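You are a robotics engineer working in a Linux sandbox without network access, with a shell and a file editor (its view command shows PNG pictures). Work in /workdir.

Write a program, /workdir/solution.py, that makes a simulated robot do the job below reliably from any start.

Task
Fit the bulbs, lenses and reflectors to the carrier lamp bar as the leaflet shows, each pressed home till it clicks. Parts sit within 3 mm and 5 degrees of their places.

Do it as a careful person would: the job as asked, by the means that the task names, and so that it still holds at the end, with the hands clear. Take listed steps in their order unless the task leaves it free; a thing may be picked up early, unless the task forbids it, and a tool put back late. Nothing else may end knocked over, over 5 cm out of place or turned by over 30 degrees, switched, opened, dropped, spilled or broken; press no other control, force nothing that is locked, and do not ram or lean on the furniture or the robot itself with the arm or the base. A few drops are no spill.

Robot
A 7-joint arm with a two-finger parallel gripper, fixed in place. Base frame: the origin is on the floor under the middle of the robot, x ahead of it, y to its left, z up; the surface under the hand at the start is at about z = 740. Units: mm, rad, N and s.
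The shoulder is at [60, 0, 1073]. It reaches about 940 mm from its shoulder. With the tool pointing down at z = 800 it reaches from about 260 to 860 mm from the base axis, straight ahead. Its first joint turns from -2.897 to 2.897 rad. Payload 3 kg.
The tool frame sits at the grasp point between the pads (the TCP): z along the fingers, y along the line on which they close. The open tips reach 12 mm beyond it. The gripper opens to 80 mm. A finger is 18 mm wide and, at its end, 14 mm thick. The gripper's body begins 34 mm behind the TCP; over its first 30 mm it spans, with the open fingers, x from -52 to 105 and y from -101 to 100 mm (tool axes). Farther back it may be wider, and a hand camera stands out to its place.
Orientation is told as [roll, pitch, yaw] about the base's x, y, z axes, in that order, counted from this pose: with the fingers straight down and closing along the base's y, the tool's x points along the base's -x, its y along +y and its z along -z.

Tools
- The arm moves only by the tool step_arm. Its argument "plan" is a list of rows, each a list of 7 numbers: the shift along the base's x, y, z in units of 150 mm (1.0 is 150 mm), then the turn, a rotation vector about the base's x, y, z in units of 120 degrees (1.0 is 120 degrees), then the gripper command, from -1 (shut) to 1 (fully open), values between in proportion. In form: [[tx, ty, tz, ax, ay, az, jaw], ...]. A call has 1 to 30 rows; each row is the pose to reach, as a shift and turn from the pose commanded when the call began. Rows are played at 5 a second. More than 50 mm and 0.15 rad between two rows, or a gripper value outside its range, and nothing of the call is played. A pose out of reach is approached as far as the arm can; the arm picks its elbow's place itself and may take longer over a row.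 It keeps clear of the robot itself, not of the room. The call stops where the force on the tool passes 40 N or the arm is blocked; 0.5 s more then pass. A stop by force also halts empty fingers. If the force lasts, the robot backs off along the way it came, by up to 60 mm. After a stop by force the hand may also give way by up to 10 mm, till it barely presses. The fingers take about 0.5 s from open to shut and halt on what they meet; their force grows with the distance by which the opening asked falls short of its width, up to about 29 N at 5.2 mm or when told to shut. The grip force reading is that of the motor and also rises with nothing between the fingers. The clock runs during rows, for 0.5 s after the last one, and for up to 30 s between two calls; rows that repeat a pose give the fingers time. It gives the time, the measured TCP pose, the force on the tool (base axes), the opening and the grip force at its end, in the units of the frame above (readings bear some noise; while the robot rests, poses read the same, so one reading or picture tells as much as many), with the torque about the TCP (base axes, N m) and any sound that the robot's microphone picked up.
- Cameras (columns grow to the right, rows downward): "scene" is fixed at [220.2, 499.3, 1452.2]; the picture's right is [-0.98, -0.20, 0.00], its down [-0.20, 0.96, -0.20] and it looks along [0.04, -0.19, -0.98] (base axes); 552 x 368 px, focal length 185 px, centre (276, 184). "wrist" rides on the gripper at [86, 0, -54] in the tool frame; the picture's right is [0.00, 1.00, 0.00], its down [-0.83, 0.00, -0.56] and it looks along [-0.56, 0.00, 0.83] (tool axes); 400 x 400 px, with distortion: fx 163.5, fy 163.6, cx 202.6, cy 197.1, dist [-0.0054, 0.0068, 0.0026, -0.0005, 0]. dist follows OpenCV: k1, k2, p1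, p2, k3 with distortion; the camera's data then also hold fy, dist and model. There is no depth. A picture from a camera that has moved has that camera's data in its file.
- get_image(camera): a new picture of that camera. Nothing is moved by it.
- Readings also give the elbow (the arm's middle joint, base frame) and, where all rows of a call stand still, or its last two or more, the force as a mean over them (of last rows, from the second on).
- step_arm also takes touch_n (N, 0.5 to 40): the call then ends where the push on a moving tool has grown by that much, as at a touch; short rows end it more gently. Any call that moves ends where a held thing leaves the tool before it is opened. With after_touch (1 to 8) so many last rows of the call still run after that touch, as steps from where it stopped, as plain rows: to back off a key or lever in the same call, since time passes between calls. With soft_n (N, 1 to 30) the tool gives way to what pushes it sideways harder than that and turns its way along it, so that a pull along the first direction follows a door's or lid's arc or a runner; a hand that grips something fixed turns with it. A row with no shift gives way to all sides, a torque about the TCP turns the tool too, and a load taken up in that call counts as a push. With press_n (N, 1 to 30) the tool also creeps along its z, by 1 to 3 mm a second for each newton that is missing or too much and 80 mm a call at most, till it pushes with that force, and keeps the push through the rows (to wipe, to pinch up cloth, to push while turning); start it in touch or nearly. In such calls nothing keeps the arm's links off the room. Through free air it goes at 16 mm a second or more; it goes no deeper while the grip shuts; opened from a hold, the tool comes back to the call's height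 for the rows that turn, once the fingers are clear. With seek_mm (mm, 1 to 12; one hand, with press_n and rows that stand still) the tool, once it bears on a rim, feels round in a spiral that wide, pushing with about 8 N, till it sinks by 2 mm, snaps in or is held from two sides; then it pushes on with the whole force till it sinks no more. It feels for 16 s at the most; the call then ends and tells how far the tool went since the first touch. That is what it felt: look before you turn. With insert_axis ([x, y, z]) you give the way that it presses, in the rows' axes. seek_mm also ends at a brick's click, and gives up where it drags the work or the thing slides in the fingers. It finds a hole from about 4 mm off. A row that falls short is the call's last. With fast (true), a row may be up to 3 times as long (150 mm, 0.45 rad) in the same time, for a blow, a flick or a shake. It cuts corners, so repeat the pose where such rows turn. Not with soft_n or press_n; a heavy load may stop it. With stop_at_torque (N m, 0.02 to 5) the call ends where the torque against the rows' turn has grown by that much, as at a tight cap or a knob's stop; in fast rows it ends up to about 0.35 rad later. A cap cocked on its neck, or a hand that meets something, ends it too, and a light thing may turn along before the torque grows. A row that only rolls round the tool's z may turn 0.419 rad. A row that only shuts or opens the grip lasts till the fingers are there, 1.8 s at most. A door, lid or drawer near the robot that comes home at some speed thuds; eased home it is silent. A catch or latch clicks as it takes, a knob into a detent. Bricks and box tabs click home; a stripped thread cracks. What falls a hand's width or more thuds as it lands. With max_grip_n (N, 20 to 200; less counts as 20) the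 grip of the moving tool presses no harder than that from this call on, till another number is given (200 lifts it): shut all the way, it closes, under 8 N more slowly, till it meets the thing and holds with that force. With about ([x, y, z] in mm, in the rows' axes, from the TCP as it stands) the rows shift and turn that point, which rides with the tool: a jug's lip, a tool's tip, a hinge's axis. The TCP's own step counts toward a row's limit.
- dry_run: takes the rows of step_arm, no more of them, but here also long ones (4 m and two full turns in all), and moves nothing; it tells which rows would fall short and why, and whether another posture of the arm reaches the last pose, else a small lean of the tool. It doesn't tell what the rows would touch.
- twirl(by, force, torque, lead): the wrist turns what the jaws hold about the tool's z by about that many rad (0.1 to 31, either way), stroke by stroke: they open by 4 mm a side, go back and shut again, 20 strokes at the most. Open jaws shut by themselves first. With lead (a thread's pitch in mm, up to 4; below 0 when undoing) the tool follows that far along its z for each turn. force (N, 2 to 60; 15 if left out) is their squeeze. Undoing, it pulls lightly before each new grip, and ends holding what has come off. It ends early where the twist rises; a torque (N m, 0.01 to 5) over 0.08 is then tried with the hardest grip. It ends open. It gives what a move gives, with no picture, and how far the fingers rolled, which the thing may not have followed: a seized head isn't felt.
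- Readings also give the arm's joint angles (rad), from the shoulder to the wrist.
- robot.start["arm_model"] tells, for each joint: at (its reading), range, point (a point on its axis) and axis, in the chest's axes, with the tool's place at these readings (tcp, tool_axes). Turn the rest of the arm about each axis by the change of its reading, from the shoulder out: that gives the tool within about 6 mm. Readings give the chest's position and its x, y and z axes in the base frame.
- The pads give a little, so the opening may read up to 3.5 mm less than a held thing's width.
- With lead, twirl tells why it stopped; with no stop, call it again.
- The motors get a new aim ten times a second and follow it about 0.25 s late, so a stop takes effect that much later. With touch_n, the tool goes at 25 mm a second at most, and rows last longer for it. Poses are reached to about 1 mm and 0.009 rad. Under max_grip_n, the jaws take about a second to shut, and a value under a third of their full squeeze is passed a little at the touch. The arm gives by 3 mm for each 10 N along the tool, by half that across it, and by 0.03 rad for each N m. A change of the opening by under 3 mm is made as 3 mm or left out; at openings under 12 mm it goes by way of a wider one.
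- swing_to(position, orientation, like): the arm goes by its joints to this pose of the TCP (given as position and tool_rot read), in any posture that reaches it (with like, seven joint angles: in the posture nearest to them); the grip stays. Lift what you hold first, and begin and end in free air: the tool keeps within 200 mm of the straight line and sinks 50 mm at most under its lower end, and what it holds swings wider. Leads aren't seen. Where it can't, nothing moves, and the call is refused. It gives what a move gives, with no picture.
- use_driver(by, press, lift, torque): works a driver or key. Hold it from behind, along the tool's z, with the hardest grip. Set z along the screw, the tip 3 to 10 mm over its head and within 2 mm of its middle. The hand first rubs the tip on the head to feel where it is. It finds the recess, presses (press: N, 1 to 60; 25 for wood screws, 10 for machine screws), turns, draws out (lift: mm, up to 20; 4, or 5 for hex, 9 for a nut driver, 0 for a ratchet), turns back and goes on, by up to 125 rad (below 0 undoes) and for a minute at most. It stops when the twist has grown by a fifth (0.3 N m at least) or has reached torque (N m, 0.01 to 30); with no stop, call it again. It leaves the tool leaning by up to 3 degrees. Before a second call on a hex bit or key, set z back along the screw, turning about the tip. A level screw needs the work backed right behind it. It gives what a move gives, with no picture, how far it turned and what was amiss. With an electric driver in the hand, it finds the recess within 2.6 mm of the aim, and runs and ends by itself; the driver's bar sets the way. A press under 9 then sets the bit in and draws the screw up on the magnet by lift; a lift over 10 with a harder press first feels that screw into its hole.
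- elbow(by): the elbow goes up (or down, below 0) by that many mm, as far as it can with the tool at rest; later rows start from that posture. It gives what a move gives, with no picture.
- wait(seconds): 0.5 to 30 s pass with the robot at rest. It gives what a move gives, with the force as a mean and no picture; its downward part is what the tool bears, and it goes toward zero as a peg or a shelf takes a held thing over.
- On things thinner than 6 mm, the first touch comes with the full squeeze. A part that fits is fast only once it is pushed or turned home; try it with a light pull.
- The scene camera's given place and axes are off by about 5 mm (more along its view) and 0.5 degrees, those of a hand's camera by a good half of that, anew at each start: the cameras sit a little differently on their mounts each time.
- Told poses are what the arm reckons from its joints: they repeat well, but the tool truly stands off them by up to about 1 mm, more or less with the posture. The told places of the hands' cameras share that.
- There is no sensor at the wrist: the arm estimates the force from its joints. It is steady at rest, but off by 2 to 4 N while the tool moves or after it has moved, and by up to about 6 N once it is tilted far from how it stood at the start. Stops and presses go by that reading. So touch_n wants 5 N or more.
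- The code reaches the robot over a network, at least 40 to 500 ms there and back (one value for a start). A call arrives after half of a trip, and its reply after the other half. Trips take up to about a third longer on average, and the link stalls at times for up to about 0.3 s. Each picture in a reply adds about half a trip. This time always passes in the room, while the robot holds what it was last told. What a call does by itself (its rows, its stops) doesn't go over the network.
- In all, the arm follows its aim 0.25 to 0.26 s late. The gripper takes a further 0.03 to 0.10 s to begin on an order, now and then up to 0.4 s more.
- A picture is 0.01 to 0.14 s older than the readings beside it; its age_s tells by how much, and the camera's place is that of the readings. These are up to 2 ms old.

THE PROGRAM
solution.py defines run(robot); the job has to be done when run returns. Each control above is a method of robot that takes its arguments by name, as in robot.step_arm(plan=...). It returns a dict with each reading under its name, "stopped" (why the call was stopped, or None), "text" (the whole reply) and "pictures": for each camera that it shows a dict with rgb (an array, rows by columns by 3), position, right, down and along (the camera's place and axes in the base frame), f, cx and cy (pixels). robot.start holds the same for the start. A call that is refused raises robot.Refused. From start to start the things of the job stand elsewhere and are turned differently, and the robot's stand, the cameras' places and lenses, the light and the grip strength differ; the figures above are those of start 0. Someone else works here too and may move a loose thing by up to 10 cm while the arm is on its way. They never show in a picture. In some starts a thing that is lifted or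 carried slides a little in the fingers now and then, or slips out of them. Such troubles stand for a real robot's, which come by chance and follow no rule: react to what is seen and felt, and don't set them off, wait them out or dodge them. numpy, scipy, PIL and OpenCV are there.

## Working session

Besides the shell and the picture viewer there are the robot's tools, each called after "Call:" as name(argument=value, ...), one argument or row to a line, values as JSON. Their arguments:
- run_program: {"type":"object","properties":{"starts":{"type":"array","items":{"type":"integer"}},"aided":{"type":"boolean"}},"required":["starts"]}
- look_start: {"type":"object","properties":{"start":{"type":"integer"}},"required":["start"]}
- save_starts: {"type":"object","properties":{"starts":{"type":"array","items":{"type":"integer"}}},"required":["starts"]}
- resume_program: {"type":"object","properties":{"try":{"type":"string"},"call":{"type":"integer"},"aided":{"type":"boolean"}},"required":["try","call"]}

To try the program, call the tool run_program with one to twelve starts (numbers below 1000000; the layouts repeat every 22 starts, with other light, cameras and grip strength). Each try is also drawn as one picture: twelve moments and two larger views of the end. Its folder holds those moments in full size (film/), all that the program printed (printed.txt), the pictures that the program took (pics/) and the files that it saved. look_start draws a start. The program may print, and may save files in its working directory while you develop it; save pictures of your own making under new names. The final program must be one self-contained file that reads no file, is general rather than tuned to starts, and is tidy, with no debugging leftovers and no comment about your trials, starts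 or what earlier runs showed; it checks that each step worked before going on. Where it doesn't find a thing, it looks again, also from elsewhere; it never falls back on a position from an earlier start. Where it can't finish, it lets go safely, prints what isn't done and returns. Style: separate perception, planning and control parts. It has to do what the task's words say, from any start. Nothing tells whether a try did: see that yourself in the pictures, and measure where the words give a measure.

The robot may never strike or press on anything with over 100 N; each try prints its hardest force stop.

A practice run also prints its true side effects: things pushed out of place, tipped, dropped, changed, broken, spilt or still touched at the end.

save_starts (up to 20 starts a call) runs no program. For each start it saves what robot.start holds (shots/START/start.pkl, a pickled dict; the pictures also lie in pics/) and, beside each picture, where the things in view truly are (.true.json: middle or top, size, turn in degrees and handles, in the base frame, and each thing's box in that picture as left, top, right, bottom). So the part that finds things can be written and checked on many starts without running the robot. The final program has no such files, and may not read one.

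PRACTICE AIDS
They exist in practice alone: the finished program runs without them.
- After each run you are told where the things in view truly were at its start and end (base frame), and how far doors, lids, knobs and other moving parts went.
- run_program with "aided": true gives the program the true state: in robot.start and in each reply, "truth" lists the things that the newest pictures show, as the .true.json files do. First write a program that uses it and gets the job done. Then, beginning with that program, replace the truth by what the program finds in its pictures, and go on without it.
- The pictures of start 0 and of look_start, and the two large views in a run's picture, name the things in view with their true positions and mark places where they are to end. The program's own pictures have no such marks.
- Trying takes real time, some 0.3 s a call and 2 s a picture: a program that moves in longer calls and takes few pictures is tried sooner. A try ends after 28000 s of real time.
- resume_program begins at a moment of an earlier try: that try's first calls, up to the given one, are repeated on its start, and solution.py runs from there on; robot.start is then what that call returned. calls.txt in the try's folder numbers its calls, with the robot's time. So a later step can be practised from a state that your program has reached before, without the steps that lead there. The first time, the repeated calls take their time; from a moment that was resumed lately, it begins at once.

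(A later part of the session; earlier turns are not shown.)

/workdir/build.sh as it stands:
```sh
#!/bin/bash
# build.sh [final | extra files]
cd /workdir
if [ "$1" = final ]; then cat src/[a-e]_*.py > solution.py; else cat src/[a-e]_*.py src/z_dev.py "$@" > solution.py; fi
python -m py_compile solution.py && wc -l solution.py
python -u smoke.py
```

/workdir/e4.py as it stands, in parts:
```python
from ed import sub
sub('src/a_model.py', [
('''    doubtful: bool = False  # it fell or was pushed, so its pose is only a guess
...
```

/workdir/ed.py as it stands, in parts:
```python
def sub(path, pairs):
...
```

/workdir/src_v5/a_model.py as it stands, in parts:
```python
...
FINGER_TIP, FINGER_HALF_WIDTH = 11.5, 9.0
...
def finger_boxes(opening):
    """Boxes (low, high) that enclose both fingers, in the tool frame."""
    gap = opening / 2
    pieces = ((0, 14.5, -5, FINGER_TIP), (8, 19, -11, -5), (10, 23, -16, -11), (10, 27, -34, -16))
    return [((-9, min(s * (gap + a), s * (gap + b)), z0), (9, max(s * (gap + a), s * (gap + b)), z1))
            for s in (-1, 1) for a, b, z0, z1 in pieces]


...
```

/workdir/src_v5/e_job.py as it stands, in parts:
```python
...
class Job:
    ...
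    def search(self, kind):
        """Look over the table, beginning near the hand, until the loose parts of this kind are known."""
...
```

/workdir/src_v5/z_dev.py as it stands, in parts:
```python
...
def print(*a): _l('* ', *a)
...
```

View /workdir/runs/029_start128/film.png

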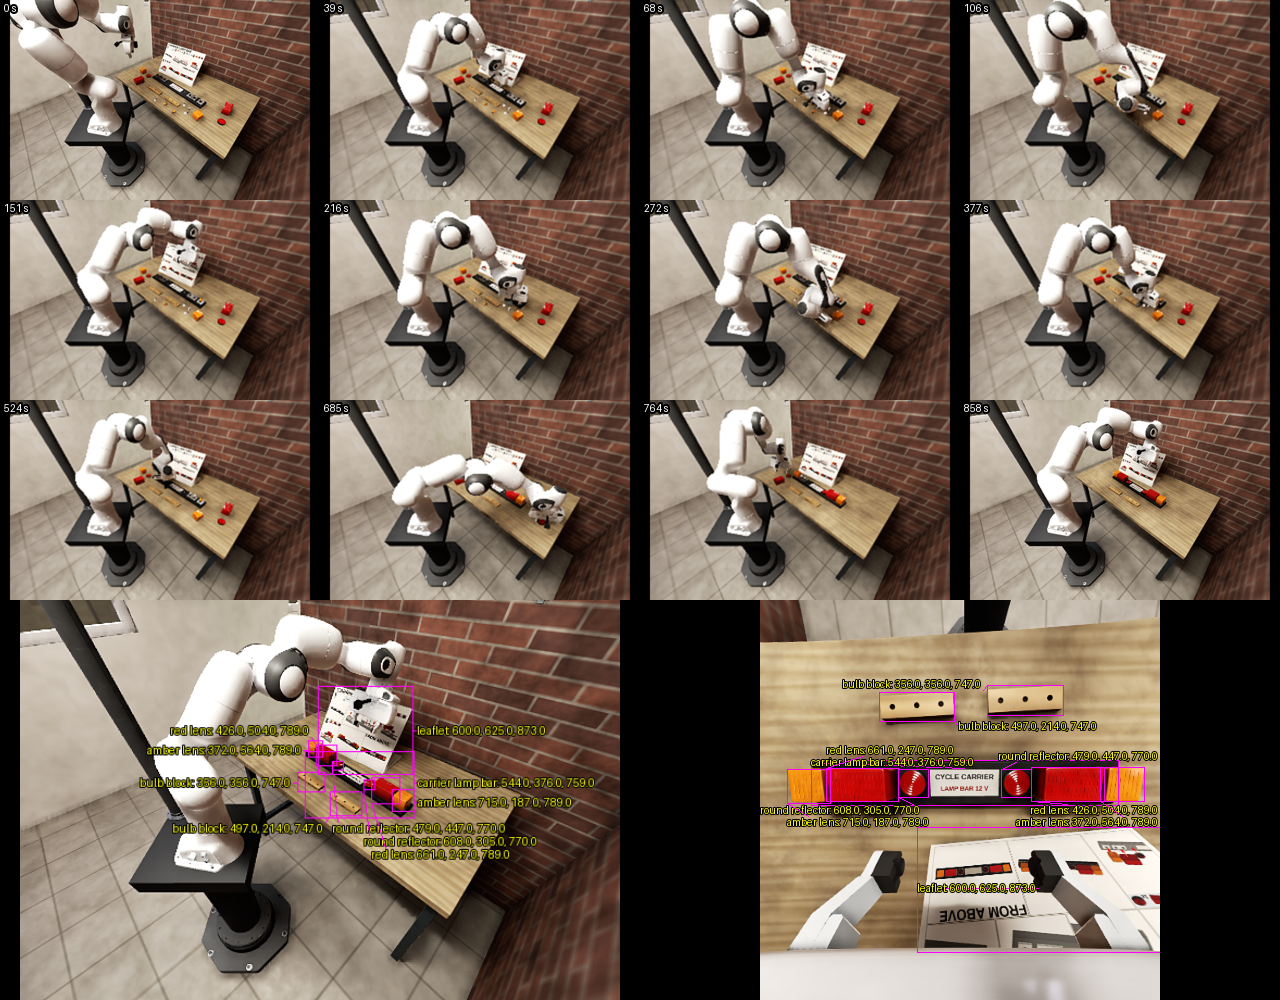

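```bash
cd /workdir && python - <<'E'
import re,glob
for d in sorted(glob.glob('runs/029_start*')):
    L=open(d+'/log.txt').read().split('\n'); mx=[]
    for i,l in enumerate(L,1):
        m=re.search(r" F \[(.*?), (.*?), (.*?)\]",l)
        if m: mx.append((max(abs(float(x)) for x in m.groups()),i))
    print(d,sorted(mx)[-3:])
E
grep -n -i "stop\|40 N" runs/029_start128/log.txt | cut -c1-260 | grep -v "at a touch\|touch_n" | head; grep -n -i "force" runs/029_start128/calls.txt | head; head -5 runs/029_start128/calls.txt; grep -o "\] [a-zA-Z].*" runs/029_start128/log.txt | sed 's/.*\] //; s/[0-9.]\+/N/g' | sort | uniq -c | sort -rn | head -20
```

```text
runs/029_start123 [(21.6, 779), (22.7, 514), (23.0, 465)]
runs/029_start128 [(24.0, 603), (24.3, 789), (27.0, 790)]
runs/029_start131 [(24.3, 671), (24.6, 860), (24.8, 622)]
runs/029_start132 [(22.8, 777), (24.0, 590), (24.2, 637)]
runs/029_start133 [(22.0, 578), (22.1, 535), (22.3, 279)]
runs/029_start134 [(24.8, 641), (25.3, 558), (25.9, 731)]
runs/029_start135 [(21.2, 577), (22.6, 797), (24.6, 578)]
runs/029_start136 [(23.5, 120), (23.5, 565), (25.7, 612)]
runs/029_start137 [(20.9, 827), (22.5, 615), (23.0, 528)]
runs/029_start138 [(23.5, 596), (23.5, 683), (23.6, 771)]
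runs/029_start139 [(23.9, 649), (24.2, 782), (24.5, 694)]
runs/029_start140 [(22.1, 123), (23.3, 707), (24.3, 575)]
1 3.0 s swing_to
2 4.1 s wait
3 4.2 s get_image
4 6.6 s swing_to
5 7.6 s wait
    363  
     40 stopped in row N: the force on the tool changed by as much as was aske {'stopped in row N': "the force on the tool changed by as much as was asked; the commanded pose now lies on the row's line, as far along as the tool got"}
     19 stopped in row N: the force on the tool changed by as much as was ask {'stopped in row N': "the force on the tool changed by as much as was asked; the commanded pose now lies on the row's line, as far along as the tool got"}
     17 qN None
     12  {'heard': 'snap'}
      1 stopped in row N: the force on the tool passed its limit at N N (the  {'stopped in row N': 'the force on the tool passed its limit at N N (the readings are from after the stop); the commanded pose is now the measured one'}
      1 N blocks N [('large bulb', N), ('large bulb', N), ('amber lens', N), ('red lens', N), ('amber lens', N), ('reflector', N), ('red lens', N), ('small bulb', N), ('amber bulb', N), ('amber bulb', N), ('small bulb', N), ('reflector', N)]
```

```bash
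cd /workdir && n=$(grep -n "passed its limit" runs/029_start128/log.txt | cut -d: -f1); sed -n "$((n-14)),$((n+12))p" runs/029_start128/log.txt | sed 's/ q \[.*\]//' | cut -c1-230; grep -c "passed its limit" runs/02[0349]_start*/log.txt | grep -v ":0"
```

```text
> travel ('cost 0.0', [656.5, 102.7, 828.9], 'z', [-0.27, -0.05, -0.96], 80.0)
  #95 154s swing dq 0.00  p [656.9, 102.9, 829.2] F [1.9, 1.4, 0.4] w 80.1  
  #97 pic
= inspect True large bulb [590.1, 90.9, 749.0] q0.96 None
> take ('large bulb', [590.1, 90.9, 749.0], -157, 'q0.96') ('cost 0.6', [582.7, 87.7, 755.5], 'z', [0.65, 0.28, -0.71], 37)
> travel ('cost 0.6', [582.7, 87.7, 755.5], 'z', [0.65, 0.28, -0.71], 37)
  #98 158s swing dq 0.03  p [619.6, 95.9, 844.1] F [2.8, 0.4, 1.3] w 80.1  
  #99 161s swing dq 0.04  p [582.8, 87.7, 824.0] F [3.3, 1.6, -0.2] w 80.1  
  #100 162s step_ by [0.0, 0.0, 0.0]  p [582.9, 87.9, 823.9] F [3.0, 2.0, 0.3] w 37.5  
  #102 pic
  #103 167s step_ by [-0.2, -0.2, -64.4] {'touch_n': 7.0} p [582.3, 88.0, 758.6] F [2.3, 1.9, 0.1] w 37.5  
  #104 168s step_ by [0.4, -0.3, 0.9]  p [583.4, 88.0, 760.6] F [2.4, 2.0, -0.4] w 37.5  
  #105 169s step_ by [-0.7, -0.3, -1.1]  p [582.0, 86.9, 759.3] F [3.2, 2.4, 0.0] w 37.5  
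> feel_down [582.7, 87.7, 754.0] 4.0
  #106 170s step_ by [0.7, 0.8, -9.3] {'touch_n': 5.0} p [583.1, 87.6, 754.9] F [3.0, 2.1, 0.4] w 37.5 stopped in row 7: the force on the tool passed its limit at 40 N (the  {'stopped in row 7': 'the force on the tool passed its l
  #107 172s step_ by [-0.4, 0.1, -4.9] {'touch_n': 5.0} p [582.9, 87.6, 754.9] F [3.3, 2.2, 0.4] w 37.5 stopped in row 3: the force on the tool changed by as much as was aske {'stopped in row 3': "the force on the tool changed by 
= felt 0.9
  #108 173s step_ by [-0.2, 0.1, 1.5]  p [582.9, 87.5, 756.0] F [3.3, 2.2, 0.2] w 37.5  
  #109 174s step_ by [0.0, 0.0, 0.0]  p [582.9, 87.5, 756.0] F [3.3, 2.1, 0.1] w 17.7  
  #110 175s step_ by [0.0, 0.0, 69.1]  p [582.4, 87.4, 825.8] F [3.1, 0.0, 0.8] w 17.7  
> travel ('cost 1.1', [669.5, 230.6, 796.4], 'z', [0.7, -0.09, -0.71], 27)
  #111 178s swing dq 0.03  p [601.4, 147.1, 891.0] F [1.9, 0.9, -0.4] w 17.7  
  #112 swing_to REFUSED it found no way there; nothing moved
  #113 179s swing dq 0.03  p [618.1, 158.5, 864.5] F [1.7, -0.9, -0.5] w 17.7  
  #114 180s swing dq 0.01  p [636.1, 174.4, 847.5] F [2.5, 0.6, 0.9] w 17.7  
  #115 181s swing dq 0.02  p [653.9, 196.8, 840.2] F [1.7, 1.6, -1.5] w 17.7  
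  #116 182s swing dq 0.04  p [669.6, 230.6, 841.3] F [2.7, 0.5, -0.1] w 17.7  
runs/020_start111/log.txt:1
runs/023_start101/log.txt:1
runs/024_start120/log.txt:1
runs/029_start128/log.txt:1
```

Call:
run_program(
  starts=[141,142,143,144,145,146,147,148,149,150,151,152],
)

```text
start 141: the program ran to its end; ended at 844 s after 522 calls; force stops 0; side effects: none; picture: runs/030_start141/film.png
truly, at the start (base frame, mm): carrier lamp bar middle [518.0, 377.0, 759.0], turned -45.0 degrees; small bulb middle [466.0, 326.0, 747.0], turned 95.0 degrees; large bulb middle [575.0, 459.0, 749.0], turned 157.0 degrees; amber bulb middle [499.0, 541.0, 749.0], turned -159.0 degrees; small bulb middle [794.0, 197.0, 747.0], turned -17.0 degrees; large bulb middle [438.0, 179.0, 749.0], turned -153.0 degrees; amber bulb middle [757.0, 256.0, 749.0], turned -68.0 degrees; round reflector middle [154.0, 647.0, 746.0], turned 59.0 degrees; red lens middle [258.0, 456.0, 765.0], turned -97.0 degrees; amber lens middle [353.0, 739.0, 765.0], turned -139.0 degrees; round reflector middle [670.0, 364.0, 746.0], turned 60.0 degrees; red lens middle [608.0, 108.0, 765.0], turned -64.0 degrees; amber lens middle [853.0, 72.0, 765.0], turned 168.0 degrees; bulb block middle [497.0, 214.0, 747.0], turned -45.0 degrees; bulb block middle [356.0, 356.0, 747.0], turned -45.0 degrees
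truly, at the end (base frame, mm): carrier lamp bar middle [518.0, 377.0, 759.0], turned -45.0 degrees; round reflector middle [451.0, 445.0, 770.0], turned 119.0 degrees; red lens middle [396.0, 500.0, 789.0], turned -45.0 degrees; amber lens middle [338.0, 557.0, 789.0], turned 135.0 degrees; round reflector middle [586.0, 309.0, 770.0], turned -15.0 degrees; red lens middle [641.0, 254.0, 789.0], turned -45.0 degrees; amber lens middle [699.0, 197.0, 789.0], turned 135.0 degrees; leaflet middle [632.0, 618.0, 873.0], turned -44.0 degrees; bulb block middle [356.0, 356.0, 747.0], turned -45.0 degrees; bulb block middle [497.0, 214.0, 747.0], turned -45.0 degrees
12 fitted; calls 522 sim 844 cpu 31

start 142: the program ran to its end; ended at 1112 s after 623 calls; force stops 0; side effects: none; picture: runs/030_start142/film.png
truly, at the start (base frame, mm): carrier lamp bar middle [683.0, -100.0, 759.0], turned -90.0 degrees; small bulb middle [766.0, 192.0, 747.0], turned -115.0 degrees; large bulb middle [491.0, -108.0, 749.0], turned 117.0 degrees; amber bulb middle [605.0, -5.0, 749.0], turned 91.0 degrees; small bulb middle [753.0, -135.0, 747.0], turned 34.0 degrees; large bulb middle [770.0, 22.0, 749.0], turned -168.0 degrees; amber bulb middle [801.0, -300.0, 749.0], turned -91.0 degrees; round reflector middle [485.0, 30.0, 746.0], turned -148.0 degrees; red lens middle [529.0, 224.0, 765.0], turned -87.0 degrees; amber lens middle [701.0, 303.0, 765.0], turned 53.0 degrees; round reflector middle [644.0, -457.0, 746.0], turned -95.0 degrees; red lens middle [475.0, -201.0, 765.0], turned -76.0 degrees; amber lens middle [888.0, -308.0, 765.0], turned -19.0 degrees; bulb block middle [553.0, -200.0, 747.0], turned -90.0 degrees; bulb block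 middle [553.0, 0.0, 747.0], turned -90.0 degrees
truly, at the end (base frame, mm): carrier lamp bar middle [683.0, -100.0, 759.0], turned -90.0 degrees; round reflector middle [684.0, -4.0, 770.0], turned -59.0 degrees; red lens middle [684.0, 74.0, 789.0], turned -90.0 degrees; amber lens middle [684.0, 155.0, 789.0], turned 91.0 degrees; round reflector middle [683.0, -196.0, 770.0], turned -96.0 degrees; red lens middle [683.0, -274.0, 789.0], turned -90.0 degrees; amber lens middle [683.0, -355.0, 789.0], turned 90.0 degrees; leaflet middle [904.0, -11.0, 873.0], turned -90.0 degrees; bulb block middle [553.0, -200.0, 747.0], turned -90.0 degrees; bulb block middle [553.0, 0.0, 747.0], turned -90.0 degrees
12 fitted; calls 623 sim 1112 cpu 39

start 143: the program ran to its end; ended at 881 s after 496 calls; force stops 0; side effects: none; picture: runs/030_start143/film.png
truly, at the start (base frame, mm): carrier lamp bar middle [595.0, 274.0, 759.0], turned -48.0 degrees; small bulb middle [247.0, 573.0, 747.0], turned -77.0 degrees; large bulb middle [567.0, 47.0, 749.0], turned -146.0 degrees; amber bulb middle [688.0, 335.0, 749.0], turned 31.0 degrees; small bulb middle [618.0, 429.0, 747.0], turned 169.0 degrees; large bulb middle [410.0, 193.0, 749.0], turned -41.0 degrees; amber bulb middle [473.0, 135.0, 749.0], turned 115.0 degrees; round reflector middle [397.0, 647.0, 746.0], turned 154.0 degrees; red lens middle [272.0, 402.0, 765.0], turned -142.0 degrees; amber lens middle [371.0, 530.0, 765.0], turned 130.0 degrees; round reflector middle [929.0, 71.0, 746.0], turned 105.0 degrees; red lens middle [812.0, -69.0, 765.0], turned -4.0 degrees; amber lens middle [809.0, 224.0, 765.0], turned 143.0 degrees; bulb block middle [568.0, 144.0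, 747.0], turned -45.0 degrees; bulb block middle [426.0, 285.0, 747.0], turned -45.0 degrees
truly, at the end (base frame, mm): carrier lamp bar middle [595.0, 275.0, 759.0], turned -48.0 degrees; round reflector middle [531.0, 346.0, 770.0], turned 150.0 degrees; red lens middle [478.0, 404.0, 789.0], turned 132.0 degrees; amber lens middle [424.0, 464.0, 789.0], turned 132.0 degrees; round reflector middle [659.0, 203.0, 770.0], turned 73.0 degrees; red lens middle [712.0, 145.0, 789.0], turned -48.0 degrees; amber lens middle [766.0, 85.0, 789.0], turned -48.0 degrees; bulb block middle [568.0, 144.0, 747.0], turned -45.0 degrees; leaflet middle [815.0, 472.0, 873.0], turned -53.0 degrees; bulb block middle [426.0, 285.0, 747.0], turned -45.0 degrees
12 fitted; calls 496 sim 881 cpu 26

start 144: the program ran to its end; ended at 865 s after 556 calls; force stops 0; side effects: none; picture: runs/030_start144/film.png
truly, at the start (base frame, mm): carrier lamp bar middle [554.0, 412.0, 759.0], turned -45.0 degrees; small bulb middle [434.0, 666.0, 747.0], turned -116.0 degrees; large bulb middle [616.0, 69.0, 749.0], turned -57.0 degrees; amber bulb middle [534.0, 588.0, 749.0], turned -165.0 degrees; small bulb middle [463.0, 209.0, 747.0], turned -27.0 degrees; large bulb middle [790.0, 451.0, 749.0], turned 75.0 degrees; amber bulb middle [407.0, 279.0, 749.0], turned 23.0 degrees; round reflector middle [200.0, 455.0, 746.0], turned 63.0 degrees; red lens middle [258.0, 550.0, 765.0], turned 30.0 degrees; amber lens middle [247.0, 715.0, 765.0], turned -113.0 degrees; round reflector middle [718.0, 65.0, 746.0], turned -36.0 degrees; red lens middle [902.0, 176.0, 765.0], turned 29.0 degrees; amber lens middle [663.0, 157.0, 765.0], turned -37.0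 degrees; bulb block middle [532.0, 250.0, 747.0], turned -45.0 degrees; bulb block middle [391.0, 391.0, 747.0], turned -45.0 degrees
truly, at the end (base frame, mm): carrier lamp bar middle [554.0, 412.0, 759.0], turned -45.0 degrees; round reflector middle [486.0, 480.0, 770.0], turned 122.0 degrees; red lens middle [431.0, 535.0, 789.0], turned -45.0 degrees; amber lens middle [373.0, 593.0, 789.0], turned -45.0 degrees; round reflector middle [622.0, 344.0, 770.0], turned -81.0 degrees; red lens middle [677.0, 289.0, 789.0], turned 135.0 degrees; amber lens middle [734.0, 232.0, 789.0], turned -45.0 degrees; leaflet middle [652.0, 668.0, 873.0], turned -44.0 degrees; bulb block middle [391.0, 391.0, 747.0], turned -45.0 degrees; bulb block middle [532.0, 250.0, 747.0], turned -45.0 degrees
12 fitted; calls 556 sim 864 cpu 32

start 145: the program ran to its end; ended at 838 s after 535 calls; force stops 0; side effects: none; picture: runs/030_start145/film.png
truly, at the start (base frame, mm): carrier lamp bar middle [448.0, 448.0, 759.0], turned -45.0 degrees; small bulb middle [304.0, 487.0, 747.0], turned -143.0 degrees; large bulb middle [387.0, 215.0, 749.0], turned -40.0 degrees; amber bulb middle [250.0, 359.0, 749.0], turned -82.0 degrees; small bulb middle [534.0, 74.0, 747.0], turned -54.0 degrees; large bulb middle [549.0, 208.0, 749.0], turned -85.0 degrees; amber bulb middle [347.0, 248.0, 749.0], turned 113.0 degrees; round reflector middle [161.0, 523.0, 746.0], turned 140.0 degrees; red lens middle [149.0, 764.0, 765.0], turned 173.0 degrees; amber lens middle [366.0, 772.0, 765.0], turned 71.0 degrees; round reflector middle [659.0, 368.0, 746.0], turned -123.0 degrees; red lens middle [903.0, 297.0, 765.0], turned -70.0 degrees; amber lens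 middle [802.0, 233.0, 765.0], turned 146.0 degrees; bulb block middle [285.0, 426.0, 747.0], turned -45.0 degrees; bulb block middle [426.0, 285.0, 747.0], turned -45.0 degrees
truly, at the end (base frame, mm): carrier lamp bar middle [448.0, 448.0, 759.0], turned -45.0 degrees; round reflector middle [380.0, 516.0, 770.0], turned -160.0 degrees; red lens middle [325.0, 571.0, 789.0], turned 135.0 degrees; amber lens middle [268.0, 628.0, 789.0], turned 135.0 degrees; round reflector middle [516.0, 380.0, 770.0], turned 26.0 degrees; red lens middle [571.0, 324.0, 789.0], turned -45.0 degrees; amber lens middle [628.0, 267.0, 789.0], turned 135.0 degrees; leaflet middle [654.0, 627.0, 873.0], turned -55.0 degrees; bulb block middle [426.0, 285.0, 747.0], turned -45.0 degrees; bulb block middle [285.0, 426.0, 747.0], turned -45.0 degrees
12 fitted; calls 535 sim 838 cpu 35

start 146: the program ran to its end; ended at 911 s after 558 calls; force stops 0; side effects: none; picture: runs/030_start146/film.png
truly, at the start (base frame, mm): carrier lamp bar middle [518.0, 448.0, 759.0], turned -45.0 degrees; small bulb middle [246.0, 552.0, 747.0], turned 23.0 degrees; large bulb middle [417.0, 444.0, 749.0], turned -105.0 degrees; amber bulb middle [557.0, 292.0, 749.0], turned -68.0 degrees; small bulb middle [521.0, 170.0, 747.0], turned 24.0 degrees; large bulb middle [557.0, 562.0, 749.0], turned 136.0 degrees; amber bulb middle [612.0, 112.0, 749.0], turned -169.0 degrees; round reflector middle [388.0, 743.0, 746.0], turned -43.0 degrees; red lens middle [249.0, 426.0, 765.0], turned -35.0 degrees; amber lens middle [242.0, 670.0, 765.0], turned 17.0 degrees; round reflector middle [652.0, 181.0, 746.0], turned 57.0 degrees; red lens middle [832.0, 142.0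, 765.0], turned -55.0 degrees; amber lens middle [839.0, 386.0, 765.0], turned -167.0 degrees; bulb block middle [497.0, 285.0, 747.0], turned -45.0 degrees; bulb block middle [356.0, 426.0, 747.0], turned -45.0 degrees
truly, at the end (base frame, mm): carrier lamp bar middle [518.0, 448.0, 759.0], turned -45.0 degrees; round reflector middle [451.0, 515.0, 770.0], turned 11.0 degrees; red lens middle [395.0, 571.0, 789.0], turned -45.0 degrees; amber lens middle [338.0, 628.0, 789.0], turned -45.0 degrees; round reflector middle [586.0, 380.0, 770.0], turned 147.0 degrees; red lens middle [641.0, 325.0, 789.0], turned -45.0 degrees; amber lens middle [699.0, 267.0, 789.0], turned -45.0 degrees; leaflet middle [694.0, 658.0, 873.0], turned -49.0 degrees; bulb block middle [497.0, 285.0, 747.0], turned -45.0 degrees; bulb block middle [356.0, 426.0, 747.0], turned -45.0 degrees
12 fitted; calls 558 sim 911 cpu 33

start 147: the program ran to its end; ended at 912 s after 515 calls; force stops 0; side effects: none; picture: runs/030_start147/film.png
truly, at the start (base frame, mm): carrier lamp bar middle [448.0, 448.0, 759.0], turned -45.0 degrees; small bulb middle [361.0, 353.0, 747.0], turned 23.0 degrees; large bulb middle [242.0, 381.0, 749.0], turned -118.0 degrees; amber bulb middle [169.0, 488.0, 749.0], turned -170.0 degrees; small bulb middle [707.0, 248.0, 747.0], turned 141.0 degrees; large bulb middle [514.0, 87.0, 749.0], turned -88.0 degrees; amber bulb middle [516.0, 258.0, 749.0], turned 12.0 degrees; round reflector middle [31.0, 682.0, 746.0], turned 61.0 degrees; red lens middle [120.0, 564.0, 765.0], turned -9.0 degrees; amber lens middle [235.0, 760.0, 765.0], turned -161.0 degrees; round reflector middle [561.0, 151.0, 746.0], turned 120.0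 degrees; red lens middle [362.0, 229.0, 765.0], turned -42.0 degrees; amber lens middle [807.0, 154.0, 765.0], turned 121.0 degrees; bulb block middle [426.0, 285.0, 747.0], turned -45.0 degrees; bulb block middle [285.0, 426.0, 747.0], turned -45.0 degrees; leaflet middle [622.0, 609.0, 873.0], turned -34.0 degrees
truly, at the end (base frame, mm): carrier lamp bar middle [448.0, 448.0, 759.0], turned -45.0 degrees; round reflector middle [380.0, 516.0, 770.0], turned 136.0 degrees; red lens middle [325.0, 571.0, 789.0], turned -45.0 degrees; amber lens middle [268.0, 628.0, 789.0], turned -45.0 degrees; round reflector middle [516.0, 380.0, 770.0], turned -135.0 degrees; red lens middle [571.0, 325.0, 789.0], turned -45.0 degrees; amber lens middle [628.0, 267.0, 789.0], turned 135.0 degrees; leaflet middle [622.0, 609.0, 873.0], turned -34.0 degrees; bulb block middle [426.0, 285.0, 747.0], turned -45.0 degrees; bulb block middle [285.0, 426.0, 747.0], turned -45.0 degrees
12 fitted; calls 515 sim 912 cpu 31

start 148: the program ran to its end; ended at 1017 s after 548 calls; force stops 0; side effects: none; picture: runs/030_start148/film.png
truly, at the start (base frame, mm): carrier lamp bar middle [524.0, 395.0, 759.0], turned -45.0 degrees; small bulb middle [538.0, 92.0, 747.0], turned 79.0 degrees; large bulb middle [365.0, 426.0, 749.0], turned -33.0 degrees; amber bulb middle [279.0, 694.0, 749.0], turned 141.0 degrees; small bulb middle [545.0, 483.0, 747.0], turned 144.0 degrees; large bulb middle [328.0, 305.0, 749.0], turned -131.0 degrees; amber bulb middle [478.0, 326.0, 749.0], turned 106.0 degrees; round reflector middle [335.0, 788.0, 746.0], turned 151.0 degrees; red lens middle [266.0, 486.0, 765.0], turned 14.0 degrees; amber lens middle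 [217.0, 590.0, 765.0], turned -123.0 degrees; round reflector middle [645.0, -19.0, 746.0], turned -97.0 degrees; red lens middle [764.0, 51.0, 765.0], turned -58.0 degrees; amber lens middle [856.0, 147.0, 765.0], turned -174.0 degrees; bulb block middle [356.0, 356.0, 747.0], turned -45.0 degrees; bulb block middle [497.0, 214.0, 747.0], turned -45.0 degrees
truly, at the end (base frame, mm): carrier lamp bar middle [524.0, 396.0, 759.0], turned -45.0 degrees; round reflector middle [456.0, 464.0, 770.0], turned -108.0 degrees; red lens middle [401.0, 519.0, 789.0], turned -45.0 degrees; amber lens middle [344.0, 576.0, 789.0], turned -45.0 degrees; round reflector middle [592.0, 327.0, 770.0], turned -142.0 degrees; red lens middle [647.0, 272.0, 789.0], turned -45.0 degrees; amber lens middle [704.0, 215.0, 789.0], turned 135.0 degrees; leaflet middle [763.0, 503.0, 873.0], turned -57.0 degrees; bulb block middle [356.0, 356.0, 747.0], turned -45.0 degrees; bulb block middle [497.0, 214.0, 747.0], turned -45.0 degrees
12 fitted; calls 548 sim 1016 cpu 30

start 149: the program ran to its end; ended at 826 s after 517 calls; force stops 1, the hardest at 40 N; side effects: none; picture: runs/030_start149/film.png
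truly, at the start (base frame, mm): carrier lamp bar middle [500.0, 391.0, 759.0], turned 136.0 degrees; large bulb middle [447.0, 308.0, 749.0], turned -137.0 degrees; amber bulb middle [189.0, 501.0, 749.0], turned 173.0 degrees; small bulb middle [432.0, 183.0, 747.0], turned 68.0 degrees; large bulb middle [284.0, 309.0, 749.0], turned -90.0 degrees; amber bulb middle [371.0, 241.0, 749.0], turned 37.0 degrees; round reflector middle [447.0, 769.0, 746.0], turned -85.0 degrees; red lens middle [178.0, 605.0, 765.0], turned 131.0 degrees; amber lens middle [246.0, 365.0, 765.0], turned 45.0 degrees; round reflector middle [605.0, 93.0, 746.0], turned 56.0 degrees; red lens middle [656.0, 5.0, 765.0], turned -97.0 degrees; amber lens middle [784.0, 127.0, 765.0], turned -12.0 degrees; bulb block middle [356.0, 356.0, 747.0], turned -45.0 degrees
truly, at the end (base frame, mm): carrier lamp bar middle [500.0, 390.0, 759.0], turned 136.0 degrees; round reflector middle [431.0, 456.0, 770.0], turned 159.0 degrees; red lens middle [374.0, 510.0, 789.0], turned 136.0 degrees; amber lens middle [316.0, 566.0, 789.0], turned 136.0 degrees; round reflector middle [570.0, 324.0, 770.0], turned 161.0 degrees; red lens middle [626.0, 270.0, 789.0], turned -44.0 degrees; amber lens middle [685.0, 214.0, 789.0], turned -43.0 degrees; bulb block middle [356.0, 356.0, 747.0], turned -45.0 degrees; leaflet middle [786.0, 462.0, 873.0], turned -56.0 degrees; bulb block middle [497.0, 214.0, 747.0], turned -45.0 degrees
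12 fitted; calls 517 sim 826 cpu 28

start 150: the program ran to its end; ended at 856 s after 546 calls; force stops 1, the hardest at 40 N; side effects: none; picture: runs/030_start150/film.png
truly, at the start (base frame, mm): carrier lamp bar middle [543.0, 376.0, 759.0], turned 132.0 degrees; small bulb middle [359.0, 236.0, 747.0], turned 52.0 degrees; large bulb middle [588.0, 174.0, 749.0], turned 168.0 degrees; amber bulb middle [440.0, 183.0, 749.0], turned -97.0 degrees; small bulb middle [623.0, 133.0, 747.0], turned -112.0 degrees; large bulb middle [590.0, 91.0, 749.0], turned -75.0 degrees; amber bulb middle [499.0, 100.0, 749.0], turned 38.0 degrees; round reflector middle [278.0, 597.0, 746.0], turned 44.0 degrees; red lens middle [194.0, 485.0, 765.0], turned -144.0 degrees; amber lens middle [214.0, 670.0, 765.0], turned 132.0 degrees; round reflector middle [826.0, 12.0, 746.0], turned 48.0 degrees; red lens middle [900.0, 117.0, 765.0], turned 53.0 degrees; amber lens middle [664.0, 51.0, 765.0], turned -60.0 degrees; bulb block middle [497.0, 214.0, 747.0], turned -45.0 degrees
truly, at the end (base frame, mm): carrier lamp bar middle [544.0, 376.0, 759.0], turned 132.0 degrees; round reflector middle [479.0, 447.0, 770.0], turned 56.0 degrees; red lens middle [427.0, 505.0, 789.0], turned 132.0 degrees; amber lens middle [372.0, 565.0, 789.0], turned 132.0 degrees; round reflector middle [608.0, 305.0, 770.0], turned 106.0 degrees; red lens middle [661.0, 247.0, 789.0], turned 132.0 degrees; amber lens middle [715.0, 187.0, 789.0], turned -48.0 degrees; leaflet middle [600.0, 625.0, 873.0], turned -42.0 degrees; bulb block middle [497.0, 214.0, 747.0], turned -45.0 degrees; bulb block middle [356.0, 356.0, 747.0], turned -45.0 degrees
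12 fitted; calls 546 sim 856 cpu 30

start 151: the program ran to its end; ended at 983 s after 590 calls; force stops 0; side effects: none; picture: runs/030_start151/film.png
truly, at the start (base frame, mm): carrier lamp bar middle [518.0, 432.0, 759.0], turned -46.0 degrees; small bulb middle [277.0, 689.0, 747.0], turned -56.0 degrees; large bulb middle [196.0, 487.0, 750.0], turned 10.0 degrees; amber bulb middle [214.0, 673.0, 749.0], turned 105.0 degrees; small bulb middle [443.0, 256.0, 747.0], turned -169.0 degrees; large bulb middle [426.0, 349.0, 749.0], turned 119.0 degrees; amber bulb middle [265.0, 417.0, 749.0], turned 45.0 degrees; round reflector middle [273.0, 835.0, 746.0], turned -156.0 degrees; red lens middle [124.0, 584.0, 765.0], turned -97.0 degrees; amber lens middle [133.0, 716.0, 765.0], turned -140.0 degrees; round reflector middle [826.0, 257.0, 746.0], turned -20.0 degrees; red lens middle [734.0, 119.0, 765.0], turned 108.0 degrees; amber lens middle [620.0, 178.0, 765.0], turned 73.0 degrees; bulb block middle [356.0, 426.0, 747.0], turned -45.0 degrees; bulb block middle [497.0, 285.0, 747.0], turned -45.0 degrees
truly, at the end (base frame, mm): carrier lamp bar middle [519.0, 432.0, 759.0], turned -46.0 degrees; round reflector middle [452.0, 501.0, 770.0], turned 128.0 degrees; red lens middle [398.0, 557.0, 789.0], turned -46.0 degrees; amber lens middle [341.0, 615.0, 789.0], turned -46.0 degrees; round reflector middle [585.0, 363.0, 770.0], turned 154.0 degrees; red lens middle [640.0, 307.0, 789.0], turned 134.0 degrees; amber lens middle [696.0, 249.0, 789.0], turned 134.0 degrees; leaflet middle [706.0, 623.0, 873.0], turned -53.0 degrees; bulb block middle [497.0, 285.0, 747.0], turned -45.0 degrees; bulb block middle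 [356.0, 426.0, 747.0], turned -45.0 degrees
12 fitted; calls 590 sim 982 cpu 32

start 152: the program ran to its end; ended at 928 s after 580 calls; force stops 0; side effects: none; picture: runs/030_start152/film.png
truly, at the start (base frame, mm): carrier lamp bar middle [375.0, 474.0, 759.0], turned -45.0 degrees; small bulb middle [435.0, 542.0, 747.0], turned 34.0 degrees; large bulb middle [378.0, 351.0, 749.0], turned -110.0 degrees; amber bulb middle [311.0, 227.0, 750.0], turned 16.0 degrees; large bulb middle [420.0, 126.0, 749.0], turned -86.0 degrees; amber bulb middle [725.0, 322.0, 749.0], turned 95.0 degrees; round reflector middle [29.0, 776.0, 746.0], turned -94.0 degrees; red lens middle [80.0, 555.0, 765.0], turned -109.0 degrees; amber lens middle [-13.0, 633.0, 765.0], turned -90.0 degrees; round reflector middle [512.0, 164.0, 746.0], turned -34.0 degrees; red lens middle [497.0, 69.0, 765.0], turned -42.0 degrees; amber lens middle [643.0, 89.0, 765.0], turned -124.0 degrees; bulb block middle [356.0, 285.0, 747.0], turned -45.0 degrees; bulb block middle [214.0, 426.0, 747.0], turned -45.0 degrees
truly, at the end (base frame, mm): carrier lamp bar middle [375.0, 473.0, 759.0], turned -45.0 degrees; round reflector middle [307.0, 542.0, 770.0], turned -170.0 degrees; red lens middle [252.0, 597.0, 789.0], turned -45.0 degrees; amber lens middle [195.0, 655.0, 789.0], turned -45.0 degrees; round reflector middle [442.0, 405.0, 770.0], turned 88.0 degrees; red lens middle [497.0, 350.0, 789.0], turned -45.0 degrees; amber lens middle [554.0, 292.0, 789.0], turned -45.0 degrees; leaflet middle [535.0, 667.0, 873.0], turned -50.0 degrees; bulb block middle [214.0, 426.0, 747.0], turned -45.0 degrees; bulb block middle [356.0, 285.0, 747.0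], turned -45.0 degrees
12 fitted; calls 580 sim 928 cpu 35
```

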